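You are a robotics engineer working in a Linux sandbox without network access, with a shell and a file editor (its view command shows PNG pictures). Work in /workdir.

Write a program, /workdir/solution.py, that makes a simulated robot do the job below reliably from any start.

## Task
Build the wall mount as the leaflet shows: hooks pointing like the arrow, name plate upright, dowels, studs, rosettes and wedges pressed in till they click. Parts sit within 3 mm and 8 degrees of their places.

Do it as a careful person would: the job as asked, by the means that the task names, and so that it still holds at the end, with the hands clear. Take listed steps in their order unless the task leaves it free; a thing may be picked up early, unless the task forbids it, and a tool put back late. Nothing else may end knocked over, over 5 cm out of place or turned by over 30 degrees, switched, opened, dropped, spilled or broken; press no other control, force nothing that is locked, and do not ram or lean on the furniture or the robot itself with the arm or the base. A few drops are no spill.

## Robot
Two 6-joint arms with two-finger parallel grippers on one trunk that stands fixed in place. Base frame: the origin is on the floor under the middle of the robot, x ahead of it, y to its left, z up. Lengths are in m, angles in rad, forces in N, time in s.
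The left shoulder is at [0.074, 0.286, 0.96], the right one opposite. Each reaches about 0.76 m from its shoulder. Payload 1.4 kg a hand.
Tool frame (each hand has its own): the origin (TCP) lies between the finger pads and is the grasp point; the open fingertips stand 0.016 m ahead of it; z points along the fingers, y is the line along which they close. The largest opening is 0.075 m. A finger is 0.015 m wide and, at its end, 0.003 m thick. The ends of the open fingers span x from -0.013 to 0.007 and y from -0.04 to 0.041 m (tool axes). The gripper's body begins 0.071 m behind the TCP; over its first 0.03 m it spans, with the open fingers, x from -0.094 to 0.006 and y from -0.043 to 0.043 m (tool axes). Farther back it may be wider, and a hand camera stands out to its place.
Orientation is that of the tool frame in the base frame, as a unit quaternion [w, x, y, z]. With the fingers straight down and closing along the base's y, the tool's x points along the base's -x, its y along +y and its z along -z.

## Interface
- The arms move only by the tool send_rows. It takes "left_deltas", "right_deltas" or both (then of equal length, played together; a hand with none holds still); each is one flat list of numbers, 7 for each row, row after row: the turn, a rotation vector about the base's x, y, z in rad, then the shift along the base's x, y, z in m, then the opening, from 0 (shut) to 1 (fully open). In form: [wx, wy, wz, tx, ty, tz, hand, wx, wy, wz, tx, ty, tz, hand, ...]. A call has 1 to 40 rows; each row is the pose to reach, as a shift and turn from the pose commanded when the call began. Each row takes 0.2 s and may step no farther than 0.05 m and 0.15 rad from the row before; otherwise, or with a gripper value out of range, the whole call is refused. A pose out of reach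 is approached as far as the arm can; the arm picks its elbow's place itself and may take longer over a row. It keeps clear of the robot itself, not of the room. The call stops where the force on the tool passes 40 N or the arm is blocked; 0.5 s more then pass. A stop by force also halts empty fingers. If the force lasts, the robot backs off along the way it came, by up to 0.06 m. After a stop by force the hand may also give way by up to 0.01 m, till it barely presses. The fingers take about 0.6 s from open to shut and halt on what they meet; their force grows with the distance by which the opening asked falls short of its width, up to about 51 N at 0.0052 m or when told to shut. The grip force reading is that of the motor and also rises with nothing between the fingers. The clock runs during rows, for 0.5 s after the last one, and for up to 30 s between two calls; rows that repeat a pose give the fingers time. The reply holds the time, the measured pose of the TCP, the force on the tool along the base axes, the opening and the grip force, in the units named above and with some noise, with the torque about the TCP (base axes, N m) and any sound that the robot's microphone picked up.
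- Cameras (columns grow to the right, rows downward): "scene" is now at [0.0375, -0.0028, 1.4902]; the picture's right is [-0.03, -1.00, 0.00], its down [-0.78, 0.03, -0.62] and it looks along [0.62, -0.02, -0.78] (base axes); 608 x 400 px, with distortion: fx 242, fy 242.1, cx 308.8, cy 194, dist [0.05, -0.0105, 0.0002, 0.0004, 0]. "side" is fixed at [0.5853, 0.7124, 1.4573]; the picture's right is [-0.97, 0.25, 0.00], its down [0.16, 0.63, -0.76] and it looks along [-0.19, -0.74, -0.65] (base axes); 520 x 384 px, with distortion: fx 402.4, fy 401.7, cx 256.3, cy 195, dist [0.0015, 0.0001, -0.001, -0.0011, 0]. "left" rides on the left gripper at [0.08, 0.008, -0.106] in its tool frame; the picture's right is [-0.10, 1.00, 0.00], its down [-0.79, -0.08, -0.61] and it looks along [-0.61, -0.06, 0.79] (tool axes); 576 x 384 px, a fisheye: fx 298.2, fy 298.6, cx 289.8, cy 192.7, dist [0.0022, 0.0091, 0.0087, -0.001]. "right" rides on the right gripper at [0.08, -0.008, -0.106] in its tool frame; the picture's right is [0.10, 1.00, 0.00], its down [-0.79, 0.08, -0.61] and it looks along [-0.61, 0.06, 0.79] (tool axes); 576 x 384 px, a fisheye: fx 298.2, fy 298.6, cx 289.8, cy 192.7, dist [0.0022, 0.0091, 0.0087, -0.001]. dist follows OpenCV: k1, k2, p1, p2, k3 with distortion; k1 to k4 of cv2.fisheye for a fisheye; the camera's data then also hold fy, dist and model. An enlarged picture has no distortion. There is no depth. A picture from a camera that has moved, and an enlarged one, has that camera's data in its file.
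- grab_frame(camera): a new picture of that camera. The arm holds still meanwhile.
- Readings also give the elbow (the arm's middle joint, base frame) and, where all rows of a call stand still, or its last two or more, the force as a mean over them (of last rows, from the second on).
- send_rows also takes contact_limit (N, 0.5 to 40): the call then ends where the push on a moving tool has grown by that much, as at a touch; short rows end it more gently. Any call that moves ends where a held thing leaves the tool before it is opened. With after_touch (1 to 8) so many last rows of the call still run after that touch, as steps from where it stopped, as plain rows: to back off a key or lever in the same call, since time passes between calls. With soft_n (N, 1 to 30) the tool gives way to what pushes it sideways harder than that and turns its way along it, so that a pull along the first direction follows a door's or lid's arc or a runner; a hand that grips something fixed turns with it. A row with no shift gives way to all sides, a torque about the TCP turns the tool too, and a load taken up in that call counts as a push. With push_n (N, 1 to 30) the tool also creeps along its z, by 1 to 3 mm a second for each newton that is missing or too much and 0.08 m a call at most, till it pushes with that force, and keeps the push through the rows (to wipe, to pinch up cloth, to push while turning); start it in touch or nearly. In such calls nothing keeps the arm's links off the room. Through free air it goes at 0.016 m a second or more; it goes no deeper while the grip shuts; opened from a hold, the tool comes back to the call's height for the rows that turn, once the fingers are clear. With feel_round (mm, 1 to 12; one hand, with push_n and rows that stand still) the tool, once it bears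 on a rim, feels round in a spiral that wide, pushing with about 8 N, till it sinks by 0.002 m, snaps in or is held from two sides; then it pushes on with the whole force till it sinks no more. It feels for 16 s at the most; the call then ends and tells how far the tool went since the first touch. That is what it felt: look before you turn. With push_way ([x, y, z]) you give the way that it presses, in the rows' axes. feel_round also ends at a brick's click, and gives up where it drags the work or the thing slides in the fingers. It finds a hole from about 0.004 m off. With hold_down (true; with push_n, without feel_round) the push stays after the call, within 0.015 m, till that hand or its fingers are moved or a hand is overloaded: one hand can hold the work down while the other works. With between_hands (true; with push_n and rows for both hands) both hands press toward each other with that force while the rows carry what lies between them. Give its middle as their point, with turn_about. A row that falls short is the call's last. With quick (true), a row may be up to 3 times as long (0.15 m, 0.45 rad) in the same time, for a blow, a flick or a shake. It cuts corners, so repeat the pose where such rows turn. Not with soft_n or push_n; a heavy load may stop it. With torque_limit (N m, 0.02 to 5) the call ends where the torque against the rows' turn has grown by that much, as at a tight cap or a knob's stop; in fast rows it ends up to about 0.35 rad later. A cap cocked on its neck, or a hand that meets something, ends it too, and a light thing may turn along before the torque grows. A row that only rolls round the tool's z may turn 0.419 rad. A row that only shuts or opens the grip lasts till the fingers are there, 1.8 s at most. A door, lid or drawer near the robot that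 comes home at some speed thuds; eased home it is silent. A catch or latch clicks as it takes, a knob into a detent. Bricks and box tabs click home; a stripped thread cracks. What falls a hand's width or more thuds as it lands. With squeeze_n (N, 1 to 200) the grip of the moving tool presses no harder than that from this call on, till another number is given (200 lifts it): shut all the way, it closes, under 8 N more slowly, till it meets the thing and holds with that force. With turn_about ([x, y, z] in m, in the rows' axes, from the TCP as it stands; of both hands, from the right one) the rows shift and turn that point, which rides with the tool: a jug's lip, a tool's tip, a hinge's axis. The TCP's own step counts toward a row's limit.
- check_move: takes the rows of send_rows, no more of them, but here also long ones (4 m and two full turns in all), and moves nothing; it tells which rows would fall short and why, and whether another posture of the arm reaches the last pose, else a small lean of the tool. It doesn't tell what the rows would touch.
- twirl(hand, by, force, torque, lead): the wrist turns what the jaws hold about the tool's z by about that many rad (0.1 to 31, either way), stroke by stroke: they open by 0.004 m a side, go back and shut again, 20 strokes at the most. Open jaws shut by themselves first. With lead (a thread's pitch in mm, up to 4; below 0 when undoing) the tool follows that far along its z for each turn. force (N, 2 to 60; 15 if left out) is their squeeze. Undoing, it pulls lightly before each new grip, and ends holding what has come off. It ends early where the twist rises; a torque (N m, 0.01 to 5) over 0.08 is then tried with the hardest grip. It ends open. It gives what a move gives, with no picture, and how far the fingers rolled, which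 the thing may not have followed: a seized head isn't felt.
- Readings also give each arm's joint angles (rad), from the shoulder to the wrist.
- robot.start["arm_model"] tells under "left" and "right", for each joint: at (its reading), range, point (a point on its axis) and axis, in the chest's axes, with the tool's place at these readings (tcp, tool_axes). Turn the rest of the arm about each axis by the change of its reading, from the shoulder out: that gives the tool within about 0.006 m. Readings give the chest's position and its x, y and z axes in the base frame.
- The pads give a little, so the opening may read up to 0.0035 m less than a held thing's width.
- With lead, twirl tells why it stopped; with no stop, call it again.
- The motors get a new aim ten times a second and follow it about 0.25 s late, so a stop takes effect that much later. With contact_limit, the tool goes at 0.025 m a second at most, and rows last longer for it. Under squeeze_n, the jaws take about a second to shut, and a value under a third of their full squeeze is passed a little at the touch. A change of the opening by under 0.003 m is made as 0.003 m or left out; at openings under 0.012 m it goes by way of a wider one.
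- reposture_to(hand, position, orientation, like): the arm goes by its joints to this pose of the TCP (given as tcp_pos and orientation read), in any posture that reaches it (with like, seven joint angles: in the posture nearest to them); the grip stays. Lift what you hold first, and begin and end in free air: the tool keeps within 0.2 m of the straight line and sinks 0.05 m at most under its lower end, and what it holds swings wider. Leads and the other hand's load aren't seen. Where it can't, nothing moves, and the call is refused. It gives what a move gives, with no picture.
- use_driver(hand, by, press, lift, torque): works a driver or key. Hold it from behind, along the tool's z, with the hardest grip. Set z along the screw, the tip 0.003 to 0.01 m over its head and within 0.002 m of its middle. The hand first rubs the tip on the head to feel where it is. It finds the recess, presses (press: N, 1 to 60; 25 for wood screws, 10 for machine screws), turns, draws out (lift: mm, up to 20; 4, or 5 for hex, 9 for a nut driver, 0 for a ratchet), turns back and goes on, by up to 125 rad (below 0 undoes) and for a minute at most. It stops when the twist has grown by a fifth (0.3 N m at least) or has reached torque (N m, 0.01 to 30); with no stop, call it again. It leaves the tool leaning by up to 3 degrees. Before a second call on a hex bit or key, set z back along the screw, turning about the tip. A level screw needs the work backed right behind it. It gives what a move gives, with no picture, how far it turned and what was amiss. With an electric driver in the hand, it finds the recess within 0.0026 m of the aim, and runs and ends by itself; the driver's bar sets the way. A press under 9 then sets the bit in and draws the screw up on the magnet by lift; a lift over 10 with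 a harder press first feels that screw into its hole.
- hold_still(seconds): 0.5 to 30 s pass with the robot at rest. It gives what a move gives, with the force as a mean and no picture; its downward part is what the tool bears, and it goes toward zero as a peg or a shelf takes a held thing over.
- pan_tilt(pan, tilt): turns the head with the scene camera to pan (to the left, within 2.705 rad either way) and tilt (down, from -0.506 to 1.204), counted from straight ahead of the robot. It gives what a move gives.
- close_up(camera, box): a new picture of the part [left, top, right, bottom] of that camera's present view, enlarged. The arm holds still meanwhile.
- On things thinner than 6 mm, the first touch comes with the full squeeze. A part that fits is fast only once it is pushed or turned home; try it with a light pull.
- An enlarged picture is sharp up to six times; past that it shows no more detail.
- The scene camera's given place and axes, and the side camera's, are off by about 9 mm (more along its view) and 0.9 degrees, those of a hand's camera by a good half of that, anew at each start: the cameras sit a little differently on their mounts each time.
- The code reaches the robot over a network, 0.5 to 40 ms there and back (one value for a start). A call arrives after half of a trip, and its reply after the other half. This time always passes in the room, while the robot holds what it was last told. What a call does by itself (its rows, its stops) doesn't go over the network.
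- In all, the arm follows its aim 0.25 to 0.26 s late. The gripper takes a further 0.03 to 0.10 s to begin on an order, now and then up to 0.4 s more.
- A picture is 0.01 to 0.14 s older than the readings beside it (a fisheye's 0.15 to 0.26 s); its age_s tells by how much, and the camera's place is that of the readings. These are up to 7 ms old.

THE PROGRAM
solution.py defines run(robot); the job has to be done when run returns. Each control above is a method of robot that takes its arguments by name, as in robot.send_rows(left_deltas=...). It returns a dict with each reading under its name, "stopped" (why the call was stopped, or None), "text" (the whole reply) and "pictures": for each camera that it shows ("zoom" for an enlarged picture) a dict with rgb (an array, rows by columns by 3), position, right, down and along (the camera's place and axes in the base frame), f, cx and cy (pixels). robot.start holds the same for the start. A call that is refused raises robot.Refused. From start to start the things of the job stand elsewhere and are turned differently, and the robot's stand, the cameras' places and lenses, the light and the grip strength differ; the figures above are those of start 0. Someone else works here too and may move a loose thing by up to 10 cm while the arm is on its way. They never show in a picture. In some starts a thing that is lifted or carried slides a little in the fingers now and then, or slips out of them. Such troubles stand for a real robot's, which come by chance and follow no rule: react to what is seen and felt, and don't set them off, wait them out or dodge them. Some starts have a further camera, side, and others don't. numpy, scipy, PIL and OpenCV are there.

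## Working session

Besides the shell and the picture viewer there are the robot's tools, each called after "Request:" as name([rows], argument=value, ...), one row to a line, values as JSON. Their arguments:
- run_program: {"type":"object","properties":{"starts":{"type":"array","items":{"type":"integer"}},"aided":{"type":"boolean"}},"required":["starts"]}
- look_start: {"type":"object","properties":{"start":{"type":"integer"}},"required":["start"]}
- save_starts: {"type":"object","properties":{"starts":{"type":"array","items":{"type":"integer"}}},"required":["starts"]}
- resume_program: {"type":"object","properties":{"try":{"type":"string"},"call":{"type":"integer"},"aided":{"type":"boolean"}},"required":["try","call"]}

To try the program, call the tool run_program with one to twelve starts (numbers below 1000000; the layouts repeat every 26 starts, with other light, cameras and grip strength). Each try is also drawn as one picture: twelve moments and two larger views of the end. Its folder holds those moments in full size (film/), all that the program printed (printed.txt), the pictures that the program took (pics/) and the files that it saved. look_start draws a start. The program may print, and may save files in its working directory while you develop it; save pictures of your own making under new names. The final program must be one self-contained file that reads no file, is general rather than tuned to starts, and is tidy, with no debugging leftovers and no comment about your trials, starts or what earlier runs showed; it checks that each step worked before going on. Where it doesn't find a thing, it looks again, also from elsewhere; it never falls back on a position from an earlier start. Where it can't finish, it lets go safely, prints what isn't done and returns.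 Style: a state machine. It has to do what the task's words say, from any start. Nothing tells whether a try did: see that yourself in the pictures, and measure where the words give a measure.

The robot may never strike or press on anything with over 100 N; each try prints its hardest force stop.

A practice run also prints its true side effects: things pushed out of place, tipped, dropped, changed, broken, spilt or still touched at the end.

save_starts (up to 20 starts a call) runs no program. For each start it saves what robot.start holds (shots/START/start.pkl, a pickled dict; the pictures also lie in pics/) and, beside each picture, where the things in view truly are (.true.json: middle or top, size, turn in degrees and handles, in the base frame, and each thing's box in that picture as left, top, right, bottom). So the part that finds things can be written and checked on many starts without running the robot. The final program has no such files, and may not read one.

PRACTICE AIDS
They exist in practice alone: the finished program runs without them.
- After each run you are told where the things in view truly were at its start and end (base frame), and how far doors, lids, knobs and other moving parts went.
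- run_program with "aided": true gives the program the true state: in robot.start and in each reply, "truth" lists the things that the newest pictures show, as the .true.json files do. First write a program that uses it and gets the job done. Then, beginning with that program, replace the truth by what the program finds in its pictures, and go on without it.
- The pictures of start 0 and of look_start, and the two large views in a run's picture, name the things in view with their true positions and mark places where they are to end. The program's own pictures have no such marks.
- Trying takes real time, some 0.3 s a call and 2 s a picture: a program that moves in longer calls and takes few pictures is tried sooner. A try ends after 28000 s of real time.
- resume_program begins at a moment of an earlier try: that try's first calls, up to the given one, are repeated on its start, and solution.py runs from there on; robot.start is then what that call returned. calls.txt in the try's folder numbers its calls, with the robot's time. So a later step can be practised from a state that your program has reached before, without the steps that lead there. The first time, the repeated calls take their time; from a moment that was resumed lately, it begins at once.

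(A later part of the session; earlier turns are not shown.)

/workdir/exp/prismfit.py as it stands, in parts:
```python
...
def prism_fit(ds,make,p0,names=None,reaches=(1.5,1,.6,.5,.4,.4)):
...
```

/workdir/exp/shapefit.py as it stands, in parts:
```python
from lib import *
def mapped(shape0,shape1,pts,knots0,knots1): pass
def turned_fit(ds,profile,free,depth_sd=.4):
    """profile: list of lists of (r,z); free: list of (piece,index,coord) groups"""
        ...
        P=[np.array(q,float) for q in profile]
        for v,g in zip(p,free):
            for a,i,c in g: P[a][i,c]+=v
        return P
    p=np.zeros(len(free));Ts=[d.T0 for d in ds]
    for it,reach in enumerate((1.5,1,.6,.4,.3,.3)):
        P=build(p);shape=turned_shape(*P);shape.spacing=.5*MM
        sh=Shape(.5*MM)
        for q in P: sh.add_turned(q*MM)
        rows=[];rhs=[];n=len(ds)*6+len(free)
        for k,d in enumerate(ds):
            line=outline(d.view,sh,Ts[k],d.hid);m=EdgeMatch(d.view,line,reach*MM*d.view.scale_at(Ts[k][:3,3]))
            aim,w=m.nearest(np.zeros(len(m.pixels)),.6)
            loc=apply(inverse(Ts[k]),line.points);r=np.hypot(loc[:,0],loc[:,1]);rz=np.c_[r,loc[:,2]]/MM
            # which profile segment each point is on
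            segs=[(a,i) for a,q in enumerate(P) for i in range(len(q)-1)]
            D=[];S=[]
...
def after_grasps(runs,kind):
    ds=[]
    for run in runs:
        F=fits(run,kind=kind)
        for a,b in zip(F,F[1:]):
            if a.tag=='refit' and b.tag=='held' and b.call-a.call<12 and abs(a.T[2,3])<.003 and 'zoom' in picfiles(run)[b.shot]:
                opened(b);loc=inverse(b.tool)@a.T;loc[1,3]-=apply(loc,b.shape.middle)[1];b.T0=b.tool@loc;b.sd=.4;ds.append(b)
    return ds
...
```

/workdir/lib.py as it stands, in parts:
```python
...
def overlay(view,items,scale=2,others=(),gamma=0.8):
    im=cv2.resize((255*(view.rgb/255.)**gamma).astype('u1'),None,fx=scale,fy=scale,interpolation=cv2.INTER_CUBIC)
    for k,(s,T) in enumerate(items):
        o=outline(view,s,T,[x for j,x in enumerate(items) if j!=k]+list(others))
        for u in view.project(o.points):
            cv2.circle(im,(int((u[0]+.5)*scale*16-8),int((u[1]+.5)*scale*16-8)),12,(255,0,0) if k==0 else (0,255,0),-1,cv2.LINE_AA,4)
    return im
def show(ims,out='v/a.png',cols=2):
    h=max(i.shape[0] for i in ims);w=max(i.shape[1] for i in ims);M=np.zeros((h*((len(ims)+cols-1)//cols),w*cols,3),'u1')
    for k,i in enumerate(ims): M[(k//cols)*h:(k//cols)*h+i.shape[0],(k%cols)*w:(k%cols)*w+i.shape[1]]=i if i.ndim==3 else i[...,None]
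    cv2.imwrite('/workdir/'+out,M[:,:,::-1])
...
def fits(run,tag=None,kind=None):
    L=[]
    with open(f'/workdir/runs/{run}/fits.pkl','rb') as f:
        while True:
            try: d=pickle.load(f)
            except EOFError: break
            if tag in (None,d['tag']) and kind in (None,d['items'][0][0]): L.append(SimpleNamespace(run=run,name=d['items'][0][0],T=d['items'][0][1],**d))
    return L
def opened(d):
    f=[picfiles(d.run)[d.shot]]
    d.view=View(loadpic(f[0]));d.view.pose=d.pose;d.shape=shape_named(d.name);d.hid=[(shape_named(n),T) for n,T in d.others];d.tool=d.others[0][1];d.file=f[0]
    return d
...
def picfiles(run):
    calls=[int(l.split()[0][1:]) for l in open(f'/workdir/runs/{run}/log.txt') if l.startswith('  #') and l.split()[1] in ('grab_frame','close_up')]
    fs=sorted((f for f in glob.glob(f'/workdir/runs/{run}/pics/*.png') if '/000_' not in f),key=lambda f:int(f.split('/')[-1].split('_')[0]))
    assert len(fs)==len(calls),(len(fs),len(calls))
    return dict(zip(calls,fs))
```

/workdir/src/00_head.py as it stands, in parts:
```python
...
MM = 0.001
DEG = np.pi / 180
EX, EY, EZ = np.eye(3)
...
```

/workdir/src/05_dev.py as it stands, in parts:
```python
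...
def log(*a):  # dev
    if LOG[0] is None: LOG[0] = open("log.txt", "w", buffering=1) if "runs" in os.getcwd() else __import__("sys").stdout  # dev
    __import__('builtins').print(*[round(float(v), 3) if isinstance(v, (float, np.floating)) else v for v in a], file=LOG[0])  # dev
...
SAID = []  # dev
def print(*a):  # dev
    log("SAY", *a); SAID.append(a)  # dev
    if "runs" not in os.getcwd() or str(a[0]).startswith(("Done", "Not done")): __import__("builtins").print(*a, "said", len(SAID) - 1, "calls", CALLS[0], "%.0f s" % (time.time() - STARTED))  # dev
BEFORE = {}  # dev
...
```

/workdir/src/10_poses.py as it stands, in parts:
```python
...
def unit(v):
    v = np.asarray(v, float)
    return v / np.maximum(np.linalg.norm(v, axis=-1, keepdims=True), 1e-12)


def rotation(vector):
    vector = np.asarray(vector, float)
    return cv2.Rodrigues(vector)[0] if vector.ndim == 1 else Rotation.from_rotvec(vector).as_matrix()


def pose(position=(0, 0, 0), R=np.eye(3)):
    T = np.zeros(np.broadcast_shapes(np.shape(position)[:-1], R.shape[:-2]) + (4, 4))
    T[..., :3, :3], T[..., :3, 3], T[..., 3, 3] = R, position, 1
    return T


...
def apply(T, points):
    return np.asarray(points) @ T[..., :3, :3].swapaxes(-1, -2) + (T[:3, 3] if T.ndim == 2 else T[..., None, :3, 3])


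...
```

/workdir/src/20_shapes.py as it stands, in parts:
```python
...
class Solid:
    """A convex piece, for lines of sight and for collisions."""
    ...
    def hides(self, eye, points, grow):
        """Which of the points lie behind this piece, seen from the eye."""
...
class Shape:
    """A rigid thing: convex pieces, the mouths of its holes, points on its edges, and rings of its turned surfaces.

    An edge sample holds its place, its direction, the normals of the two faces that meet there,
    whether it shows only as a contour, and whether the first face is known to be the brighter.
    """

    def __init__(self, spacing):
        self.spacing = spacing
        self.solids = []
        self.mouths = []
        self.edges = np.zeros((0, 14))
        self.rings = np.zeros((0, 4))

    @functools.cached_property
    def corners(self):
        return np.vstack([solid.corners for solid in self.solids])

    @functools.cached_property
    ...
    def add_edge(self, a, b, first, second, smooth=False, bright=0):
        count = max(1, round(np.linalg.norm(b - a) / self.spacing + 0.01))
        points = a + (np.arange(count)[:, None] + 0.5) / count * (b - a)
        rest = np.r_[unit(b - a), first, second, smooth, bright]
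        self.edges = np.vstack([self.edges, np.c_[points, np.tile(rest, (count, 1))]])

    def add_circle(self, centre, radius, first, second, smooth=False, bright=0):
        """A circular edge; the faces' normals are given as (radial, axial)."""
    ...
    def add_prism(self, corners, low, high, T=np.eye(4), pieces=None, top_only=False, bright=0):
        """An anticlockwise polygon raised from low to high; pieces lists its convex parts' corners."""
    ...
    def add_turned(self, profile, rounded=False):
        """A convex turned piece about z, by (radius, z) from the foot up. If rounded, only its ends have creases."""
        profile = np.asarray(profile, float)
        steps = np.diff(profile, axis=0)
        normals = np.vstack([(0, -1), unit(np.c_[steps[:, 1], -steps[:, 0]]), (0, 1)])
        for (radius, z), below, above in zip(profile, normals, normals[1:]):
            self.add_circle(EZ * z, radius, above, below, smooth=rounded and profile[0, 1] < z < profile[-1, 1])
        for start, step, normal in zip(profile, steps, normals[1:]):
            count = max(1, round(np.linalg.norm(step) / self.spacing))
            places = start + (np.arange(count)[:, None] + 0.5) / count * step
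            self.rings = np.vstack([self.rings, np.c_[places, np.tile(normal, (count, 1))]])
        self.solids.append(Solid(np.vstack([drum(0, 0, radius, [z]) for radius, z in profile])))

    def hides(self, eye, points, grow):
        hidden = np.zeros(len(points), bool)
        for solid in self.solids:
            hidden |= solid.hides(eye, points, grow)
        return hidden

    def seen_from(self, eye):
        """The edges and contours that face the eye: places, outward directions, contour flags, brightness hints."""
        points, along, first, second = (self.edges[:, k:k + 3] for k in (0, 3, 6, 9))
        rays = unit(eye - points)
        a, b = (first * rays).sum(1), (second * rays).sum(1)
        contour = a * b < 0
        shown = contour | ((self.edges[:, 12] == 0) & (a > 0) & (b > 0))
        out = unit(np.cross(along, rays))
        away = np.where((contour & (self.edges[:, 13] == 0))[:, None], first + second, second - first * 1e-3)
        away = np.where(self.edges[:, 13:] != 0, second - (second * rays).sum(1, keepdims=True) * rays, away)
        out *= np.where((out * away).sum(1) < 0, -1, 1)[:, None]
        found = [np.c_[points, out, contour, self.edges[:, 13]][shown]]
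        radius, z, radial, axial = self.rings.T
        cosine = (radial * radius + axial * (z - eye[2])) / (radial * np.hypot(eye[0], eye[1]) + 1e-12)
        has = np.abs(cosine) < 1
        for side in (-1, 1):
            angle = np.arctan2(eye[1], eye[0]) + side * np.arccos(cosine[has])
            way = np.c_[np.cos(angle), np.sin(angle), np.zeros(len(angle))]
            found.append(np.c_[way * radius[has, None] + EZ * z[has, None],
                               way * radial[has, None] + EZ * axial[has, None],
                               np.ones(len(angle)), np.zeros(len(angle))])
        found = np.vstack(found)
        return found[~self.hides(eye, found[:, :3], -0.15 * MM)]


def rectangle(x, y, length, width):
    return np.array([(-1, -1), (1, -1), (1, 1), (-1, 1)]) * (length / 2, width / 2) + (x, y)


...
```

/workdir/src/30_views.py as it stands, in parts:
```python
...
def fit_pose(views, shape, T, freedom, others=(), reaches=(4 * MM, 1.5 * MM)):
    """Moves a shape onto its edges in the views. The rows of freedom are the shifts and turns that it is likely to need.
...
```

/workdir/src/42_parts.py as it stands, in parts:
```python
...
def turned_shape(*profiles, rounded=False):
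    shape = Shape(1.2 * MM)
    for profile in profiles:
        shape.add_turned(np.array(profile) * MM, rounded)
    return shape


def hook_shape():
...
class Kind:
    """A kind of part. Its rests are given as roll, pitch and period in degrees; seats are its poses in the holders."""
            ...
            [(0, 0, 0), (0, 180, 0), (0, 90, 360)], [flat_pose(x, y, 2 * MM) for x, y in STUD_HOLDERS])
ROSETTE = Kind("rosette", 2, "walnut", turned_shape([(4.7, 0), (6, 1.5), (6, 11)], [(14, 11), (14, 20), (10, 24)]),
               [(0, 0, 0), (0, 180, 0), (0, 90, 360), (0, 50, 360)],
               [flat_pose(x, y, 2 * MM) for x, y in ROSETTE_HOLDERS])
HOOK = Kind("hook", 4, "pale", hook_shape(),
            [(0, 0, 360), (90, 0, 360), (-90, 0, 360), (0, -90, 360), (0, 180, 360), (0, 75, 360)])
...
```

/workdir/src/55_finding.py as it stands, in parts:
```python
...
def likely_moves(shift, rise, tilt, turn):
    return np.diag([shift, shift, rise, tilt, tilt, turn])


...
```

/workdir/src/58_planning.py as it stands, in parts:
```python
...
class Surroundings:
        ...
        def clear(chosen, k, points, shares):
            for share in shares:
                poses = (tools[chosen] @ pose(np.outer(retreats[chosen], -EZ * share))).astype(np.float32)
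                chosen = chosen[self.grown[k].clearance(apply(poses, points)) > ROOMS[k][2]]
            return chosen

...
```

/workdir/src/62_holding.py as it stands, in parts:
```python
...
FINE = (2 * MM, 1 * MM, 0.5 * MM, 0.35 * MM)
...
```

```bash
cd /workdir && cat > exp/s6.py <<'E'
from lib import *
ims=[]
for run in ['014_start37','014_start41']:
    for d in (fits(run,'refit','rosette')[:3]+fits(run,'held','rosette')[1:2]):
        opened(d);s=400/max(d.view.size);ims.append(overlay(d.view,[(d.shape,d.T)],s,d.hid,.5))
show(ims,cols=4)
E
./py exp/s6.py
```

```text
(no output)
```

View /workdir/v/a.png

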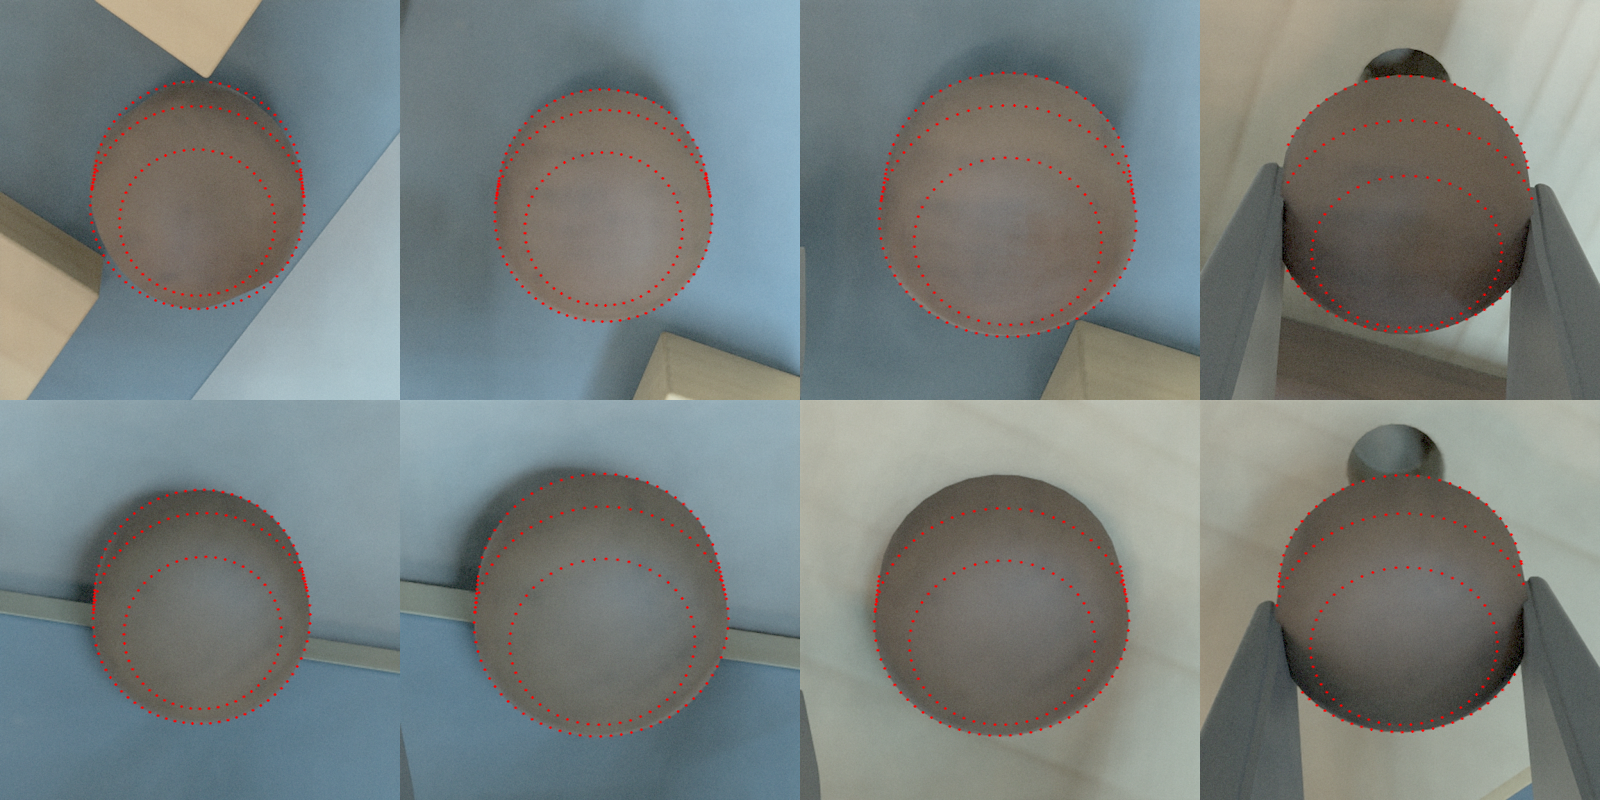

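```bash
cd /workdir && cat > exp/s6.py <<'E'
from lib import *
ims=[];L=[]
for run in ['014_start37','014_start41','014_start45','014_start7']:
    for d in fits(run,None,'rosette'):
        T=d.T;eye=d.pose[:3,3];c=abs(unit(apply(T,ROSETTE.shape.middle)-eye)@T[:3,2]);L.append((c,d))
L.sort(key=lambda t:t[0])
for c,d in L[:16:2]:
    print(d.run,d.call,d.tag,round(c,2),(d.T[:3,3]*1000).round(1),d.T[:3,2].round(2))
    opened(d);s=400/max(d.view.size);ims.append(overlay(d.view,[(d.shape,d.T)],s,d.hid,.5))
show(ims,cols=4)
E
./py exp/s6.py
```

```text
SAY 014_start7 476 held 0.01 [ -0.6 134.6  18. ] [0.16 0.01 0.99]
014_start7 476 held 0.01 [ -0.6 134.6  18. ] [0.16 0.01 0.99] said 0 calls 0 0 s
SAY 014_start37 434 held 0.05 [  1.2 134.9  12.4] [-0.    0.01  1.  ]
014_start37 434 held 0.05 [  1.2 134.9  12.4] [-0.    0.01  1.  ] said 1 calls 0 0 s
SAY 014_start37 425 held 0.07 [ -0.7 132.8  22.6] [ 0.01 -0.01  1.  ]
014_start37 425 held 0.07 [ -0.7 132.8  22.6] [ 0.01 -0.01  1.  ] said 2 calls 0 0 s
SAY 014_start37 422 held 0.07 [  1.6 136.7  33.8] [ 0.   -0.01  1.  ]
014_start37 422 held 0.07 [  1.6 136.7  33.8] [ 0.   -0.01  1.  ] said 3 calls 0 0 s
SAY 014_start37 437 refit 0.08 [  0.5 134.7  10. ] [-0.04  0.02  1.  ]
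014_start37 437 refit 0.08 [  0.5 134.7  10. ] [-0.04  0.02  1.  ] said 4 calls 0 0 s
SAY 014_start7 509 held 0.13 [-149.6    0.2    0.8] [-0.01 -0.    1.  ]
014_start7 509 held 0.13 [-149.6    0.2    0.8] [-0.01 -0.    1.  ] said 5 calls 0 0 s
SAY 014_start7 500 held 0.13 [-149.5   -1.    13.3] [0.01 0.01 1.  ]
014_start7 500 held 0.13 [-149.5   -1.    13.3] [0.01 0.01 1.  ] said 6 calls 0 0 s
SAY 014_start7 494 held 0.13 [  4.4 136.4  24.5] [-0.02 -0.    1.  ]
014_start7 494 held 0.13 [  4.4 136.4  24.5] [-0.02 -0.    1.  ] said 7 calls 0 0 s
```

View /workdir/v/a.png

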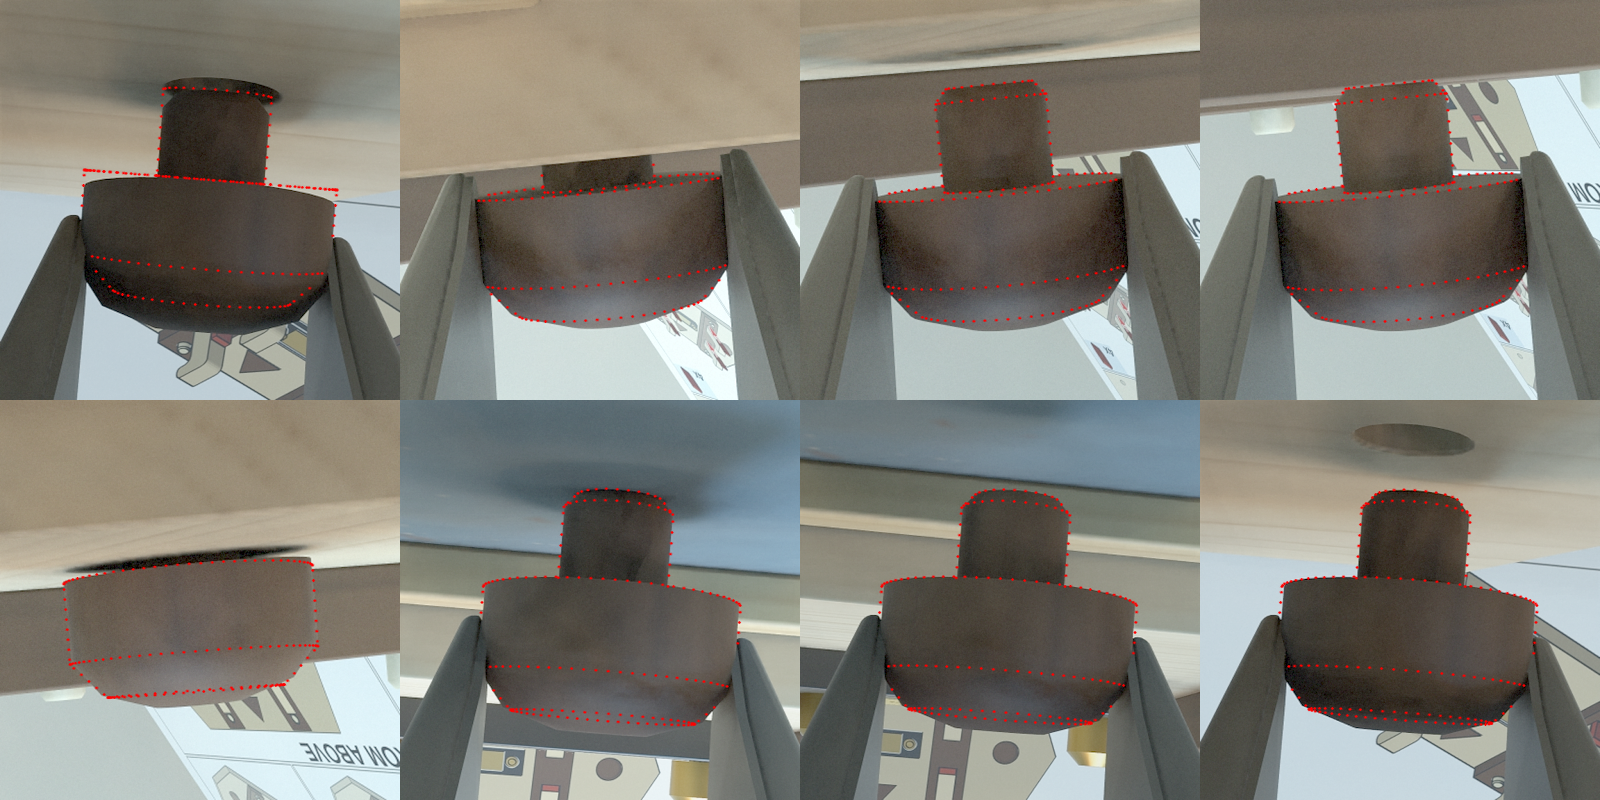

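```bash
cd /workdir && cat > /tmp/e.py <<'E'
import sys; sys.path.insert(0,'/workdir'); from ed import *
sub('05_dev.py','''    log("SAY", *a); SAID.append(a)  # dev
    if "runs" not in os.getcwd() or str(a[0]).startswith(("Done", "Not done")):''','''    if "runs" not in os.getcwd(): return __import__("builtins").print(*a)  # dev
    log("SAY", *a); SAID.append(a)  # dev
    if str(a[0]).startswith(("Done", "Not done")):''')
sub('05_dev.py','def print(*a):','def print(*a, **k):')
sub('05_dev.py','__import__("builtins").print(*a)  # dev','__import__("builtins").print(*a, **k)  # dev')
sub('20_shapes.py','''            self.add_circle(EZ * z, radius, above, below, smooth=rounded and profile[0, 1] < z < profile[-1, 1])''',
'''            if radius > 0:
                self.add_circle(EZ * z, radius, above, below, smooth=rounded and profile[0, 1] < z < profile[-1, 1])''')
sub('./exp/shapefit.py','for q in P: sh.add_turned(q*MM)','for q in P: sh.add_turned(q*MM,ROUNDED[0])')
sub('./exp/shapefit.py','def mapped(shape0,shape1,pts,knots0,knots1): pass','ROUNDED=[False]')
E
python3 /tmp/e.py; cat > exp/s6.py <<'E'
from lib import *
sys.path.insert(0,'exp');import shapefit;from shapefit import *
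shapefit.ROUNDED[0]=True
R=['014_start37','014_start41','014_start45','014_start7']
ds=after_grasps(R,'rosette')
for run in R:
    for d in fits(run,'held','rosette'):
        c=abs(unit(apply(d.T,ROSETTE.shape.middle)-d.pose[:3,3])@d.T[:3,2])
        if c<.3 and abs(d.T[2,2])>.999 and d.T[2,3]>.021 and len(ds)<16: opened(d);d.T0=d.T;d.sd=1;ds.append(d)
for d in ds: d.view.faint=.07
sh=turned_fit(ds,[[(4.7,0),(6,1.5),(6,11)],[(14,11),(14,19.5),(11,23),(6,24.8),(0,25.5)]],[[(0,0,0)],[(0,1,1)],[(0,1,0),(0,2,0)],[(0,2,1),(1,0,1)],[(1,0,0),(1,1,0)],[(1,1,1)],[(1,2,0)],[(1,2,1)],[(1,3,1)],[(1,4,1)]])
show([overlay(d.view,[(sh,d.T1)],400/max(d.view.size),d.hid,.5) for d in ds[::2][:8]],cols=4)
E
./py exp/s6.py
```

```text
[[[4.77, 0.0], [5.99, 1.52], [5.99, 11.0]], [[13.91, 11.0], [13.91, 20.05], [10.85, 23.83], [6.0, 25.54], [0.0, 26.06]]] [0.03 0.03 0.01 0.02 0.02 0.05 0.03 0.04 0.03 0.04]
014_start37 376 0.4 depth 0.03 [0.4 -1.1 -0.0 | -4.6 -1.7 0.0] 0.64 0.64
014_start45 416 0.4 depth -0.40 [0.0 -0.6 0.4 | -2.2 -0.7 -0.0] 0.87 0.48
014_start45 456 0.4 depth -0.39 [-0.2 -0.1 0.3 | 0.0 0.0 0.0] 0.62 0.80
014_start7 373 0.4 depth -0.07 [-0.7 0.5 -0.1 | 2.1 1.8 -0.1] 0.30 1.00
014_start7 533 0.4 depth -0.41 [-0.4 -0.6 0.4 | -1.7 1.3 -0.0] 0.86 0.50
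014_start37 422 1 depth 0.62 [0.3 -0.5 0.0 | 0.0 0.0 -0.1] 0.75 0.67
014_start37 425 1 depth 0.91 [0.4 -0.8 0.0 | 0.1 0.1 -0.0] 0.73 0.57
014_start37 428 1 depth 0.73 [0.3 -0.6 0.0 | 0.1 0.0 -0.1] 0.71 0.60
014_start7 422 1 depth 0.65 [0.6 0.0 -0.2 | -0.0 0.3 0.1] 0.88 0.49
014_start7 425 1 depth 1.06 [1.0 0.0 -0.3 | -0.1 0.3 0.0] 0.87 0.49
014_start7 428 1 depth 1.22 [1.1 0.1 -0.3 | -0.0 0.4 0.0] 0.89 0.47
014_start7 434 1 depth 0.93 [0.9 0.0 -0.2 | 0.0 0.2 0.0] 0.86 0.55
014_start7 437 1 depth 0.97 [0.9 0.0 -0.2 | -0.0 0.2 0.0] 0.90 0.43
014_start7 446 1 depth 1.29 [1.2 0.0 -0.3 | -0.1 0.4 0.0] 0.90 0.46
014_start7 449 1 depth 1.07 [1.0 0.0 -0.2 | -0.0 0.3 0.0] 0.90 0.47
014_start7 452 1 depth 1.12 [1.0 0.1 -0.3 | -0.0 0.3 0.0] 0.89 0.47
```

View /workdir/v/a.png

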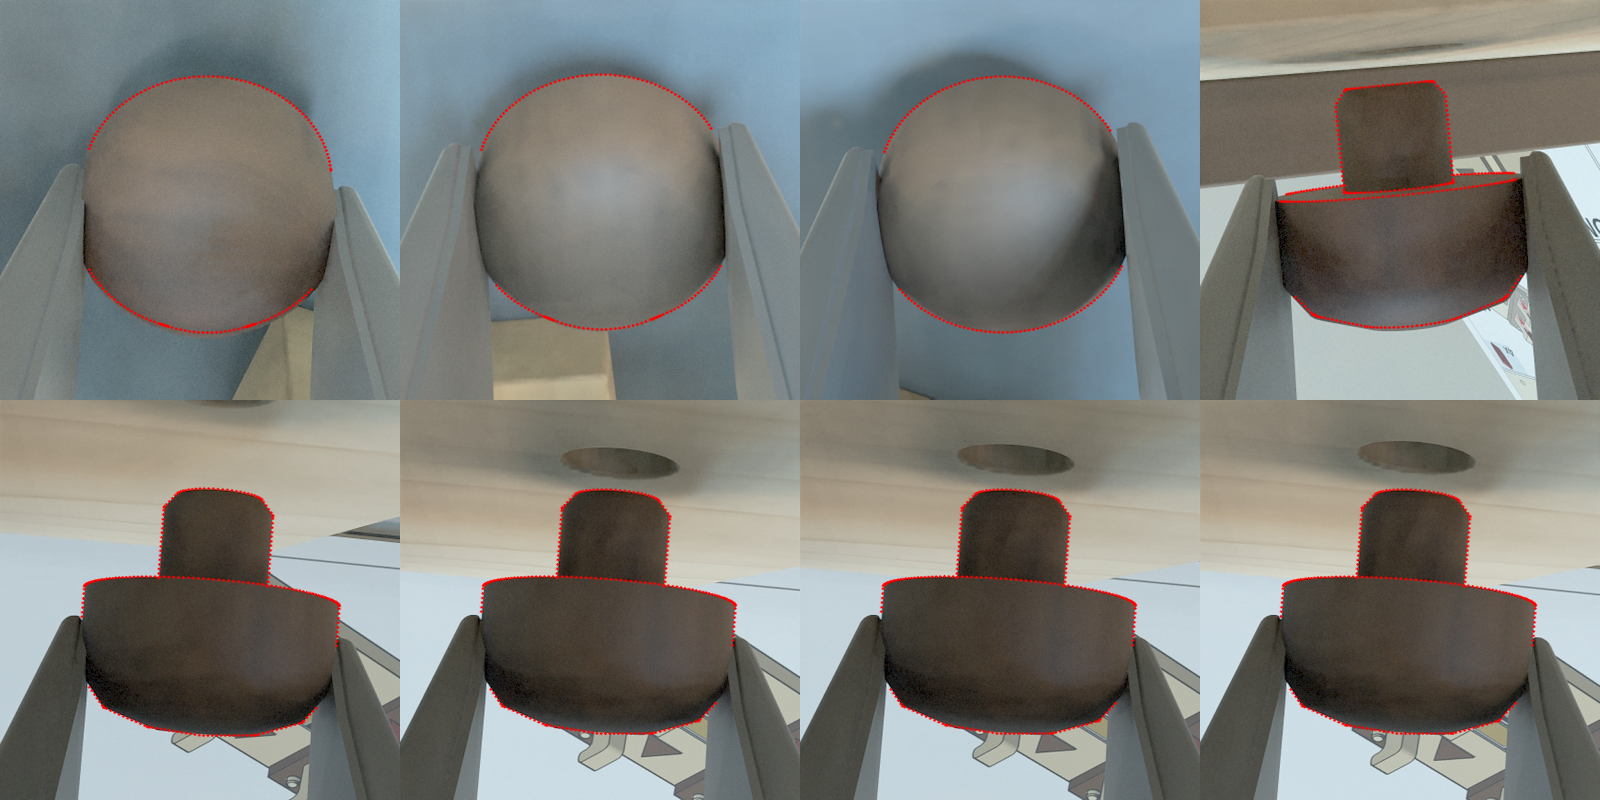

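```bash
cd /workdir && cat > /tmp/e.py <<'E'
import sys; sys.path.insert(0,'/workdir'); from ed import *
sub('42_parts.py','''ROSETTE = Kind("rosette", 2, "walnut", turned_shape([(4.7, 0), (6, 1.5), (6, 11)], [(14, 11), (14, 20), (10, 24)]),
''','''ROSETTE = Kind("rosette", 2, "walnut",
               turned_shape([(4.8, 0), (6, 1.5), (6, 11)], [(13.93, 11), (13.93, 20.1), (10.9, 23.9), (6, 25.6), (0, 26.1)],
                            rounded=True),
''')
E
python3 /tmp/e.py; for r in 45 41 37 7; do ./lg 014_start$r '/^refit (hook)/{printf "%s/%s ", $10, $11} /^held/&&h{printf "h%s ", $9} /^== /{h=($3=="hook")} END{print ""}' | cut -c1-900; done
cat > exp/s6.py <<'E'
from lib import *
L=[]
for run in ['014_start37','014_start41','014_start45','014_start7']:
    for d in fits(run,'refit','hook'):
        opened(d);d.view.faint=.07;T,w=fit_pose([d.view],d.shape,d.T,likely_moves(1e-5,1e-5,1e-5,1e-5),d.hid,FINE[2:3]);L.append((w.mean(),d))
        d.view.blurs.clear();del d.view.__dict__['light']
L.sort(key=lambda t:t[0]);ims=[]
for c,d in L[:10:2]+L[-12::4]:
    print(d.run,d.call,d.tag,round(c,2),(d.T[:3,3]*1000).round(1),d.T[:3,2].round(2))
    s=400/max(d.view.size);ims.append(overlay(d.view,[(d.shape,d.T)],s,d.hid,.6))
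show(ims,cols=4)
E
./py exp/s6.py
```

```text
79/0.715 72/0.768 h0.79 h0.736 h0.673 h0.738 h0.8 h0.783 64/0.749 42/0.419 112/0.703 80/0.665 h0.702 h0.796 h0.806 h0.731 h0.705 h0.79 64/0.709 93/0.514 94/0.466 h0.449 h0.495 h0.449 h0.475 h0.471 h0.
76/0.706 76/0.793 h0.795 h0.8 h0.81 h0.834 h0.823 h0.825 66/0.905 100/0.666 74/0.77 h0.642 h0.707 h0.628 h0.676 h0.648 h0.664 h0.641 47/0.769 76/0.768 76/0.865 h0.833 h0.849 h0.831 h0.833 h0.839 h0.84
76/0.605 74/0.713 h0.808 h0.845 h0.808 h0.8 h0.716 h0.771 64/0.719 76/0.745 74/0.754 h0.739 h0.801 h0.731 h0.829 h0.772 h0.772 h0.781 h0.758 h0.759 64/0.786 76/0.753 101/0.861 h0.75 h0.739 h0.797 h0.8
87/0.23 82/0.495 83/0.501 
014_start7 566 refit 0.26 [-169.4  419.6   -0.2] [-0.01  0.    1.  ]
014_start45 563 refit 0.47 [-141.2  261.8    0.1] [0. 0. 1.]
014_start41 590 refit 0.5 [-36.8 -75.5  19.2] [-0.   -0.01  1.  ]
014_start45 659 refit 0.51 [-36.8  74.2  18.9] [0.01 0.02 1.  ]
014_start41 558 refit 0.51 [-86.1 411.    0. ] [-0.  0.  1.]
014_start45 668 refit 0.8 [ 64.1 390.2   0.3] [ 0. -0.  1.]
014_start37 786 refit 0.86 [ 44.9 -75.   20.3] [-0.01  0.    1.  ]
014_start45 872 refit 0.87 [-37.1  75.6  18.7] [0.02 0.   1.  ]
```

View /workdir/v/a.png

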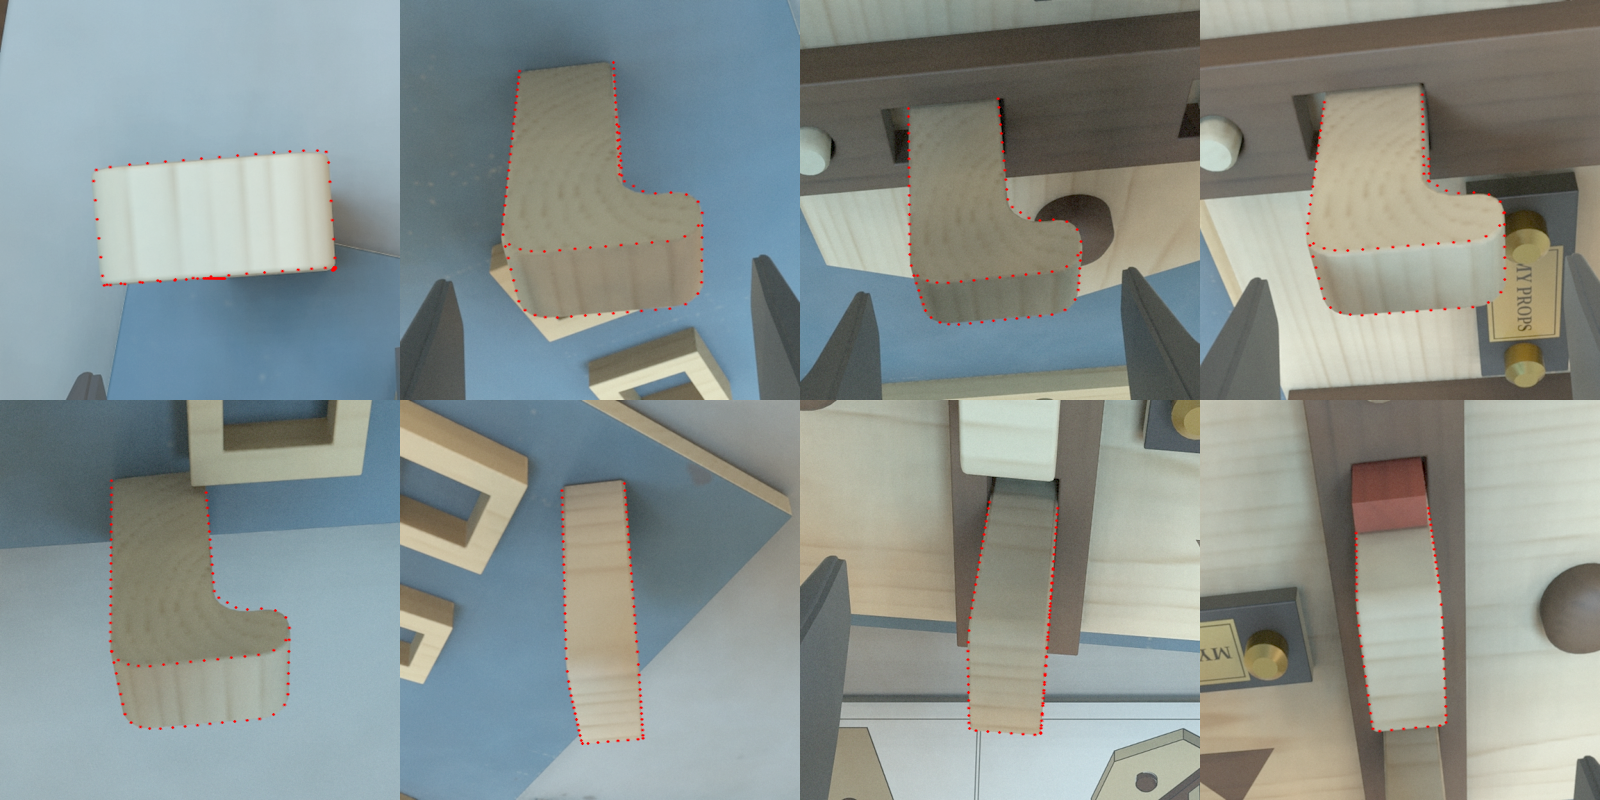

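```bash
cd /workdir && cat > /tmp/e.py <<'E'
import sys; sys.path.insert(0,'/workdir'); from ed import *
sub('20_shapes.py','''    whether it shows only as a contour, and whether the first face is known to be the brighter.
    """

    def __init__(self, spacing):
        self.spacing = spacing
''','''    whether it shows only as a contour, and whether the first face is known to be the brighter.
    All edges are rounded with one radius.
    """

    def __init__(self, spacing, rounding=0.0):
        self.spacing, self.rounding = spacing, rounding
''')
sub('20_shapes.py','''        found = [np.c_[points, out, contour, self.edges[:, 13]][shown]]
''','''        if self.rounding:
            inward = (first + second) / (1 + (first * second).sum(1, keepdims=True))
            points = points + self.rounding * (np.where(contour[:, None], out, unit(inward)) - inward)
        found = [np.c_[points, out, contour, self.edges[:, 13]][shown]]
''')
sub('20_shapes.py','''        return found[~self.hides(eye, found[:, :3], -0.15 * MM)]''','''        return found[~self.hides(eye, found[:, :3], -0.15 * MM - self.rounding / 2)]''')
E
python3 /tmp/e.py
cat > exp/s7.py <<'E'
from lib import *
sys.path.insert(0,'exp');from prismfit import *
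def arc(x,z,r,a,b,n): return [(x+r*np.cos(t),z+r*np.sin(t)) for t in np.radians(np.linspace(a,b,n))]
RHO=[0]
def hook(p):
    a,t,h1,tip,top,r1,r2,r3,r4=p
    prof=[(-a,0),(a,0)]+arc(a+r1,h1-r1,r1,180,90,5)+arc(tip-r2,h1+r2,r2,-90,0,5)+arc(tip-r3,top-r3,r3,0,90,5)+arc(-a+r4,top-r4,r4,90,180,5)
    s=Shape(2*MM,RHO[0]*MM);s.add_prism(np.array(prof)*MM,-t*MM,t*MM,pose(R=rotation(EX*np.pi/2)),pieces=[(0,1,2,21),(2,3,20,21),(3,4,19,20),(4,5,18,19),(5,6,17,18),range(6,18)]);return s
ds=[]
for run in ['014_start37','014_start41','014_start45','014_start7']:
    F=fits(run,'refit','hook')
    for d in F:
        side=abs(unit(apply(d.T,HOOK.shape.middle)-d.pose[:3,3])@d.T[:3,1])
        if 'zoom' in picfiles(run)[d.shot] and abs(d.T[2,3]-.019*(d.T[2,3]>.01))<.0015 and (side>.3 or len(ds)%3==0) and len(ds)<16: opened(d);d.T0=d.T;d.sd=.5;ds.append(d)
for RHO[0] in (0,.6,1.2):
    import io,contextlib
    b=io.StringIO()
    with contextlib.redirect_stdout(b): sh=prism_fit(ds,hook,[12,9.5,55.3,28,70,6.1,5.1,7.1,7.1])
    print(RHO[0],*b.getvalue().split('\n')[:2],np.mean([d.w for d in ds]),np.mean([d.rms for d in ds]),np.mean([(apply(d.T1,sh.middle)-apply(d.T0,sh.middle))@unit(d.T0[:3,3]-d.view.eye) for d in ds])*1000)
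    if RHO[0]==.6: show([overlay(d.view,[(sh,d.T1)],400/max(d.view.size),d.hid,.6) for d in ds[::2][:8]],cols=4)
E
./py exp/s7.py
```

```text
0 [12.11  9.43 53.41 28.31 67.96  7.17  5.39  6.67  6.01] [0.02 0.02 0.16 0.04 0.14 0.15 0.15 0.12 0.1 ] 0.7306594111356999 0.0766086301480519 -0.13947401015593652
0.6 [12.13  9.5  53.6  28.26 68.56  7.29  5.12  6.7   6.56] [0.01 0.02 0.14 0.04 0.13 0.14 0.14 0.11 0.09] 0.7483603315981622 0.07043212727630273 -0.11426352031686765
1.2 [12.08  9.58 55.05 28.04 70.24  7.33  4.86  6.69  6.85] [0.01 0.03 0.2  0.04 0.2  0.14 0.13 0.1  0.08] 0.7644894893826466 0.06820044084088245 0.01392361893656043
```

```bash
cd /workdir && cat > /tmp/e.py <<'E'
import sys; sys.path.insert(0,'/workdir'); from ed import *
fn('42_parts.py','hook_shape','''def hook_shape():
    bends = ((19.2, 47.8, 7.2, 180, 90), (23, 60, 5, -90, 0), (21.2, 63.2, 6.8, 0, 90), (-5.2, 63.2, 6.8, 90, 180))
    profile = [(-12, 0), (12, 0)] + [(x + radius * np.cos(angle), z + radius * np.sin(angle))
                                     for x, z, radius, *ends in bends for angle in np.linspace(*ends, 4) * DEG]
    shape = Shape(3 * MM, rounding=1 * MM)
    shape.add_prism(np.array(profile) * MM, -9.53 * MM, 9.53 * MM, pose(R=rotation(EX * np.pi / 2)),
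                    pieces=[(0, 1, 2, 17), (2, 3, 16, 17), (3, 4, 15, 16), range(4, 16)])
    return shape
''')
E
python3 /tmp/e.py
cat > exp/s8.py <<'E'
from lib import *
sys.path.insert(0,'exp');from prismfit import *
RHO=[0]
def wedge(p):
    shape = Shape(1 * MM,RHO[0]*MM)
    foot, waist, top = (np.c_[rectangle(0, 0, thick, wide), np.full(4, z)] * MM
                        for thick, wide, z in ((p[0], p[1], 0), (p[2], p[3], p[4]), (p[2], p[3], p[5])))
    for low, high in ((foot, waist), (waist, top)):
        sides = unit(np.cross(np.roll(low, -1, 0) - low, high - low))
        for i in range(4):
            shape.add_edge(low[i], high[i], sides[i - 1], sides[i])
            if low is foot: shape.add_edge(low[i - 1], low[i], -EZ, sides[i - 1])
            else: shape.add_edge(high[i - 1], high[i], EZ, sides[i - 1])
    shape.solids.append(Solid(np.vstack([foot, waist, top])))
    return shape
ds=[]
for run in ['014_start37','014_start41','014_start45']:
    for d in fits(run,'refit','wedge')[1:6:3]: opened(d);d.T0=d.T;d.sd=.3;ds.append(d)
    for d in [d for d in fits(run,'held','wedge') if d.T[2,3]>.036 and d.T[0,3]<0 and abs(d.T[1,3])<.1][:3]: opened(d);d.T0=d.T;d.sd=.5;ds.append(d)
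for RHO[0] in (0,.5):
    import io,contextlib
    b=io.StringIO()
    with contextlib.redirect_stdout(b): sh=prism_fit(ds,wedge,[4.2,15.2,7,18,9.4,36.1])
    print(RHO[0],*b.getvalue().split('\n')[:2],np.mean([d.w for d in ds]),np.mean([d.rms for d in ds]),np.mean([(apply(d.T1,sh.middle)-apply(d.T0,sh.middle))@unit(d.T0[:3,3]-d.view.eye) for d in ds])*1000)
    if RHO[0]==0: show([overlay(d.view,[(sh,d.T1)],400/max(d.view.size),d.hid,.5) for d in ds[:8]],cols=4)
E
./py exp/s8.py
```

```text
0 [ 4.45 15.97  7.23 18.03 10.97 35.92] [1.04 0.07 0.26 0.02 0.31 0.2 ] 0.9421137297145461 0.01978437408582247 0.01896732585714441
0.5 [ 4.94 16.01  6.75 18.11 10.82 36.08] [1.01 0.07 0.23 0.02 0.31 0.2 ] 0.9377794985027179 0.021521270353271102 0.00568165073869072
```

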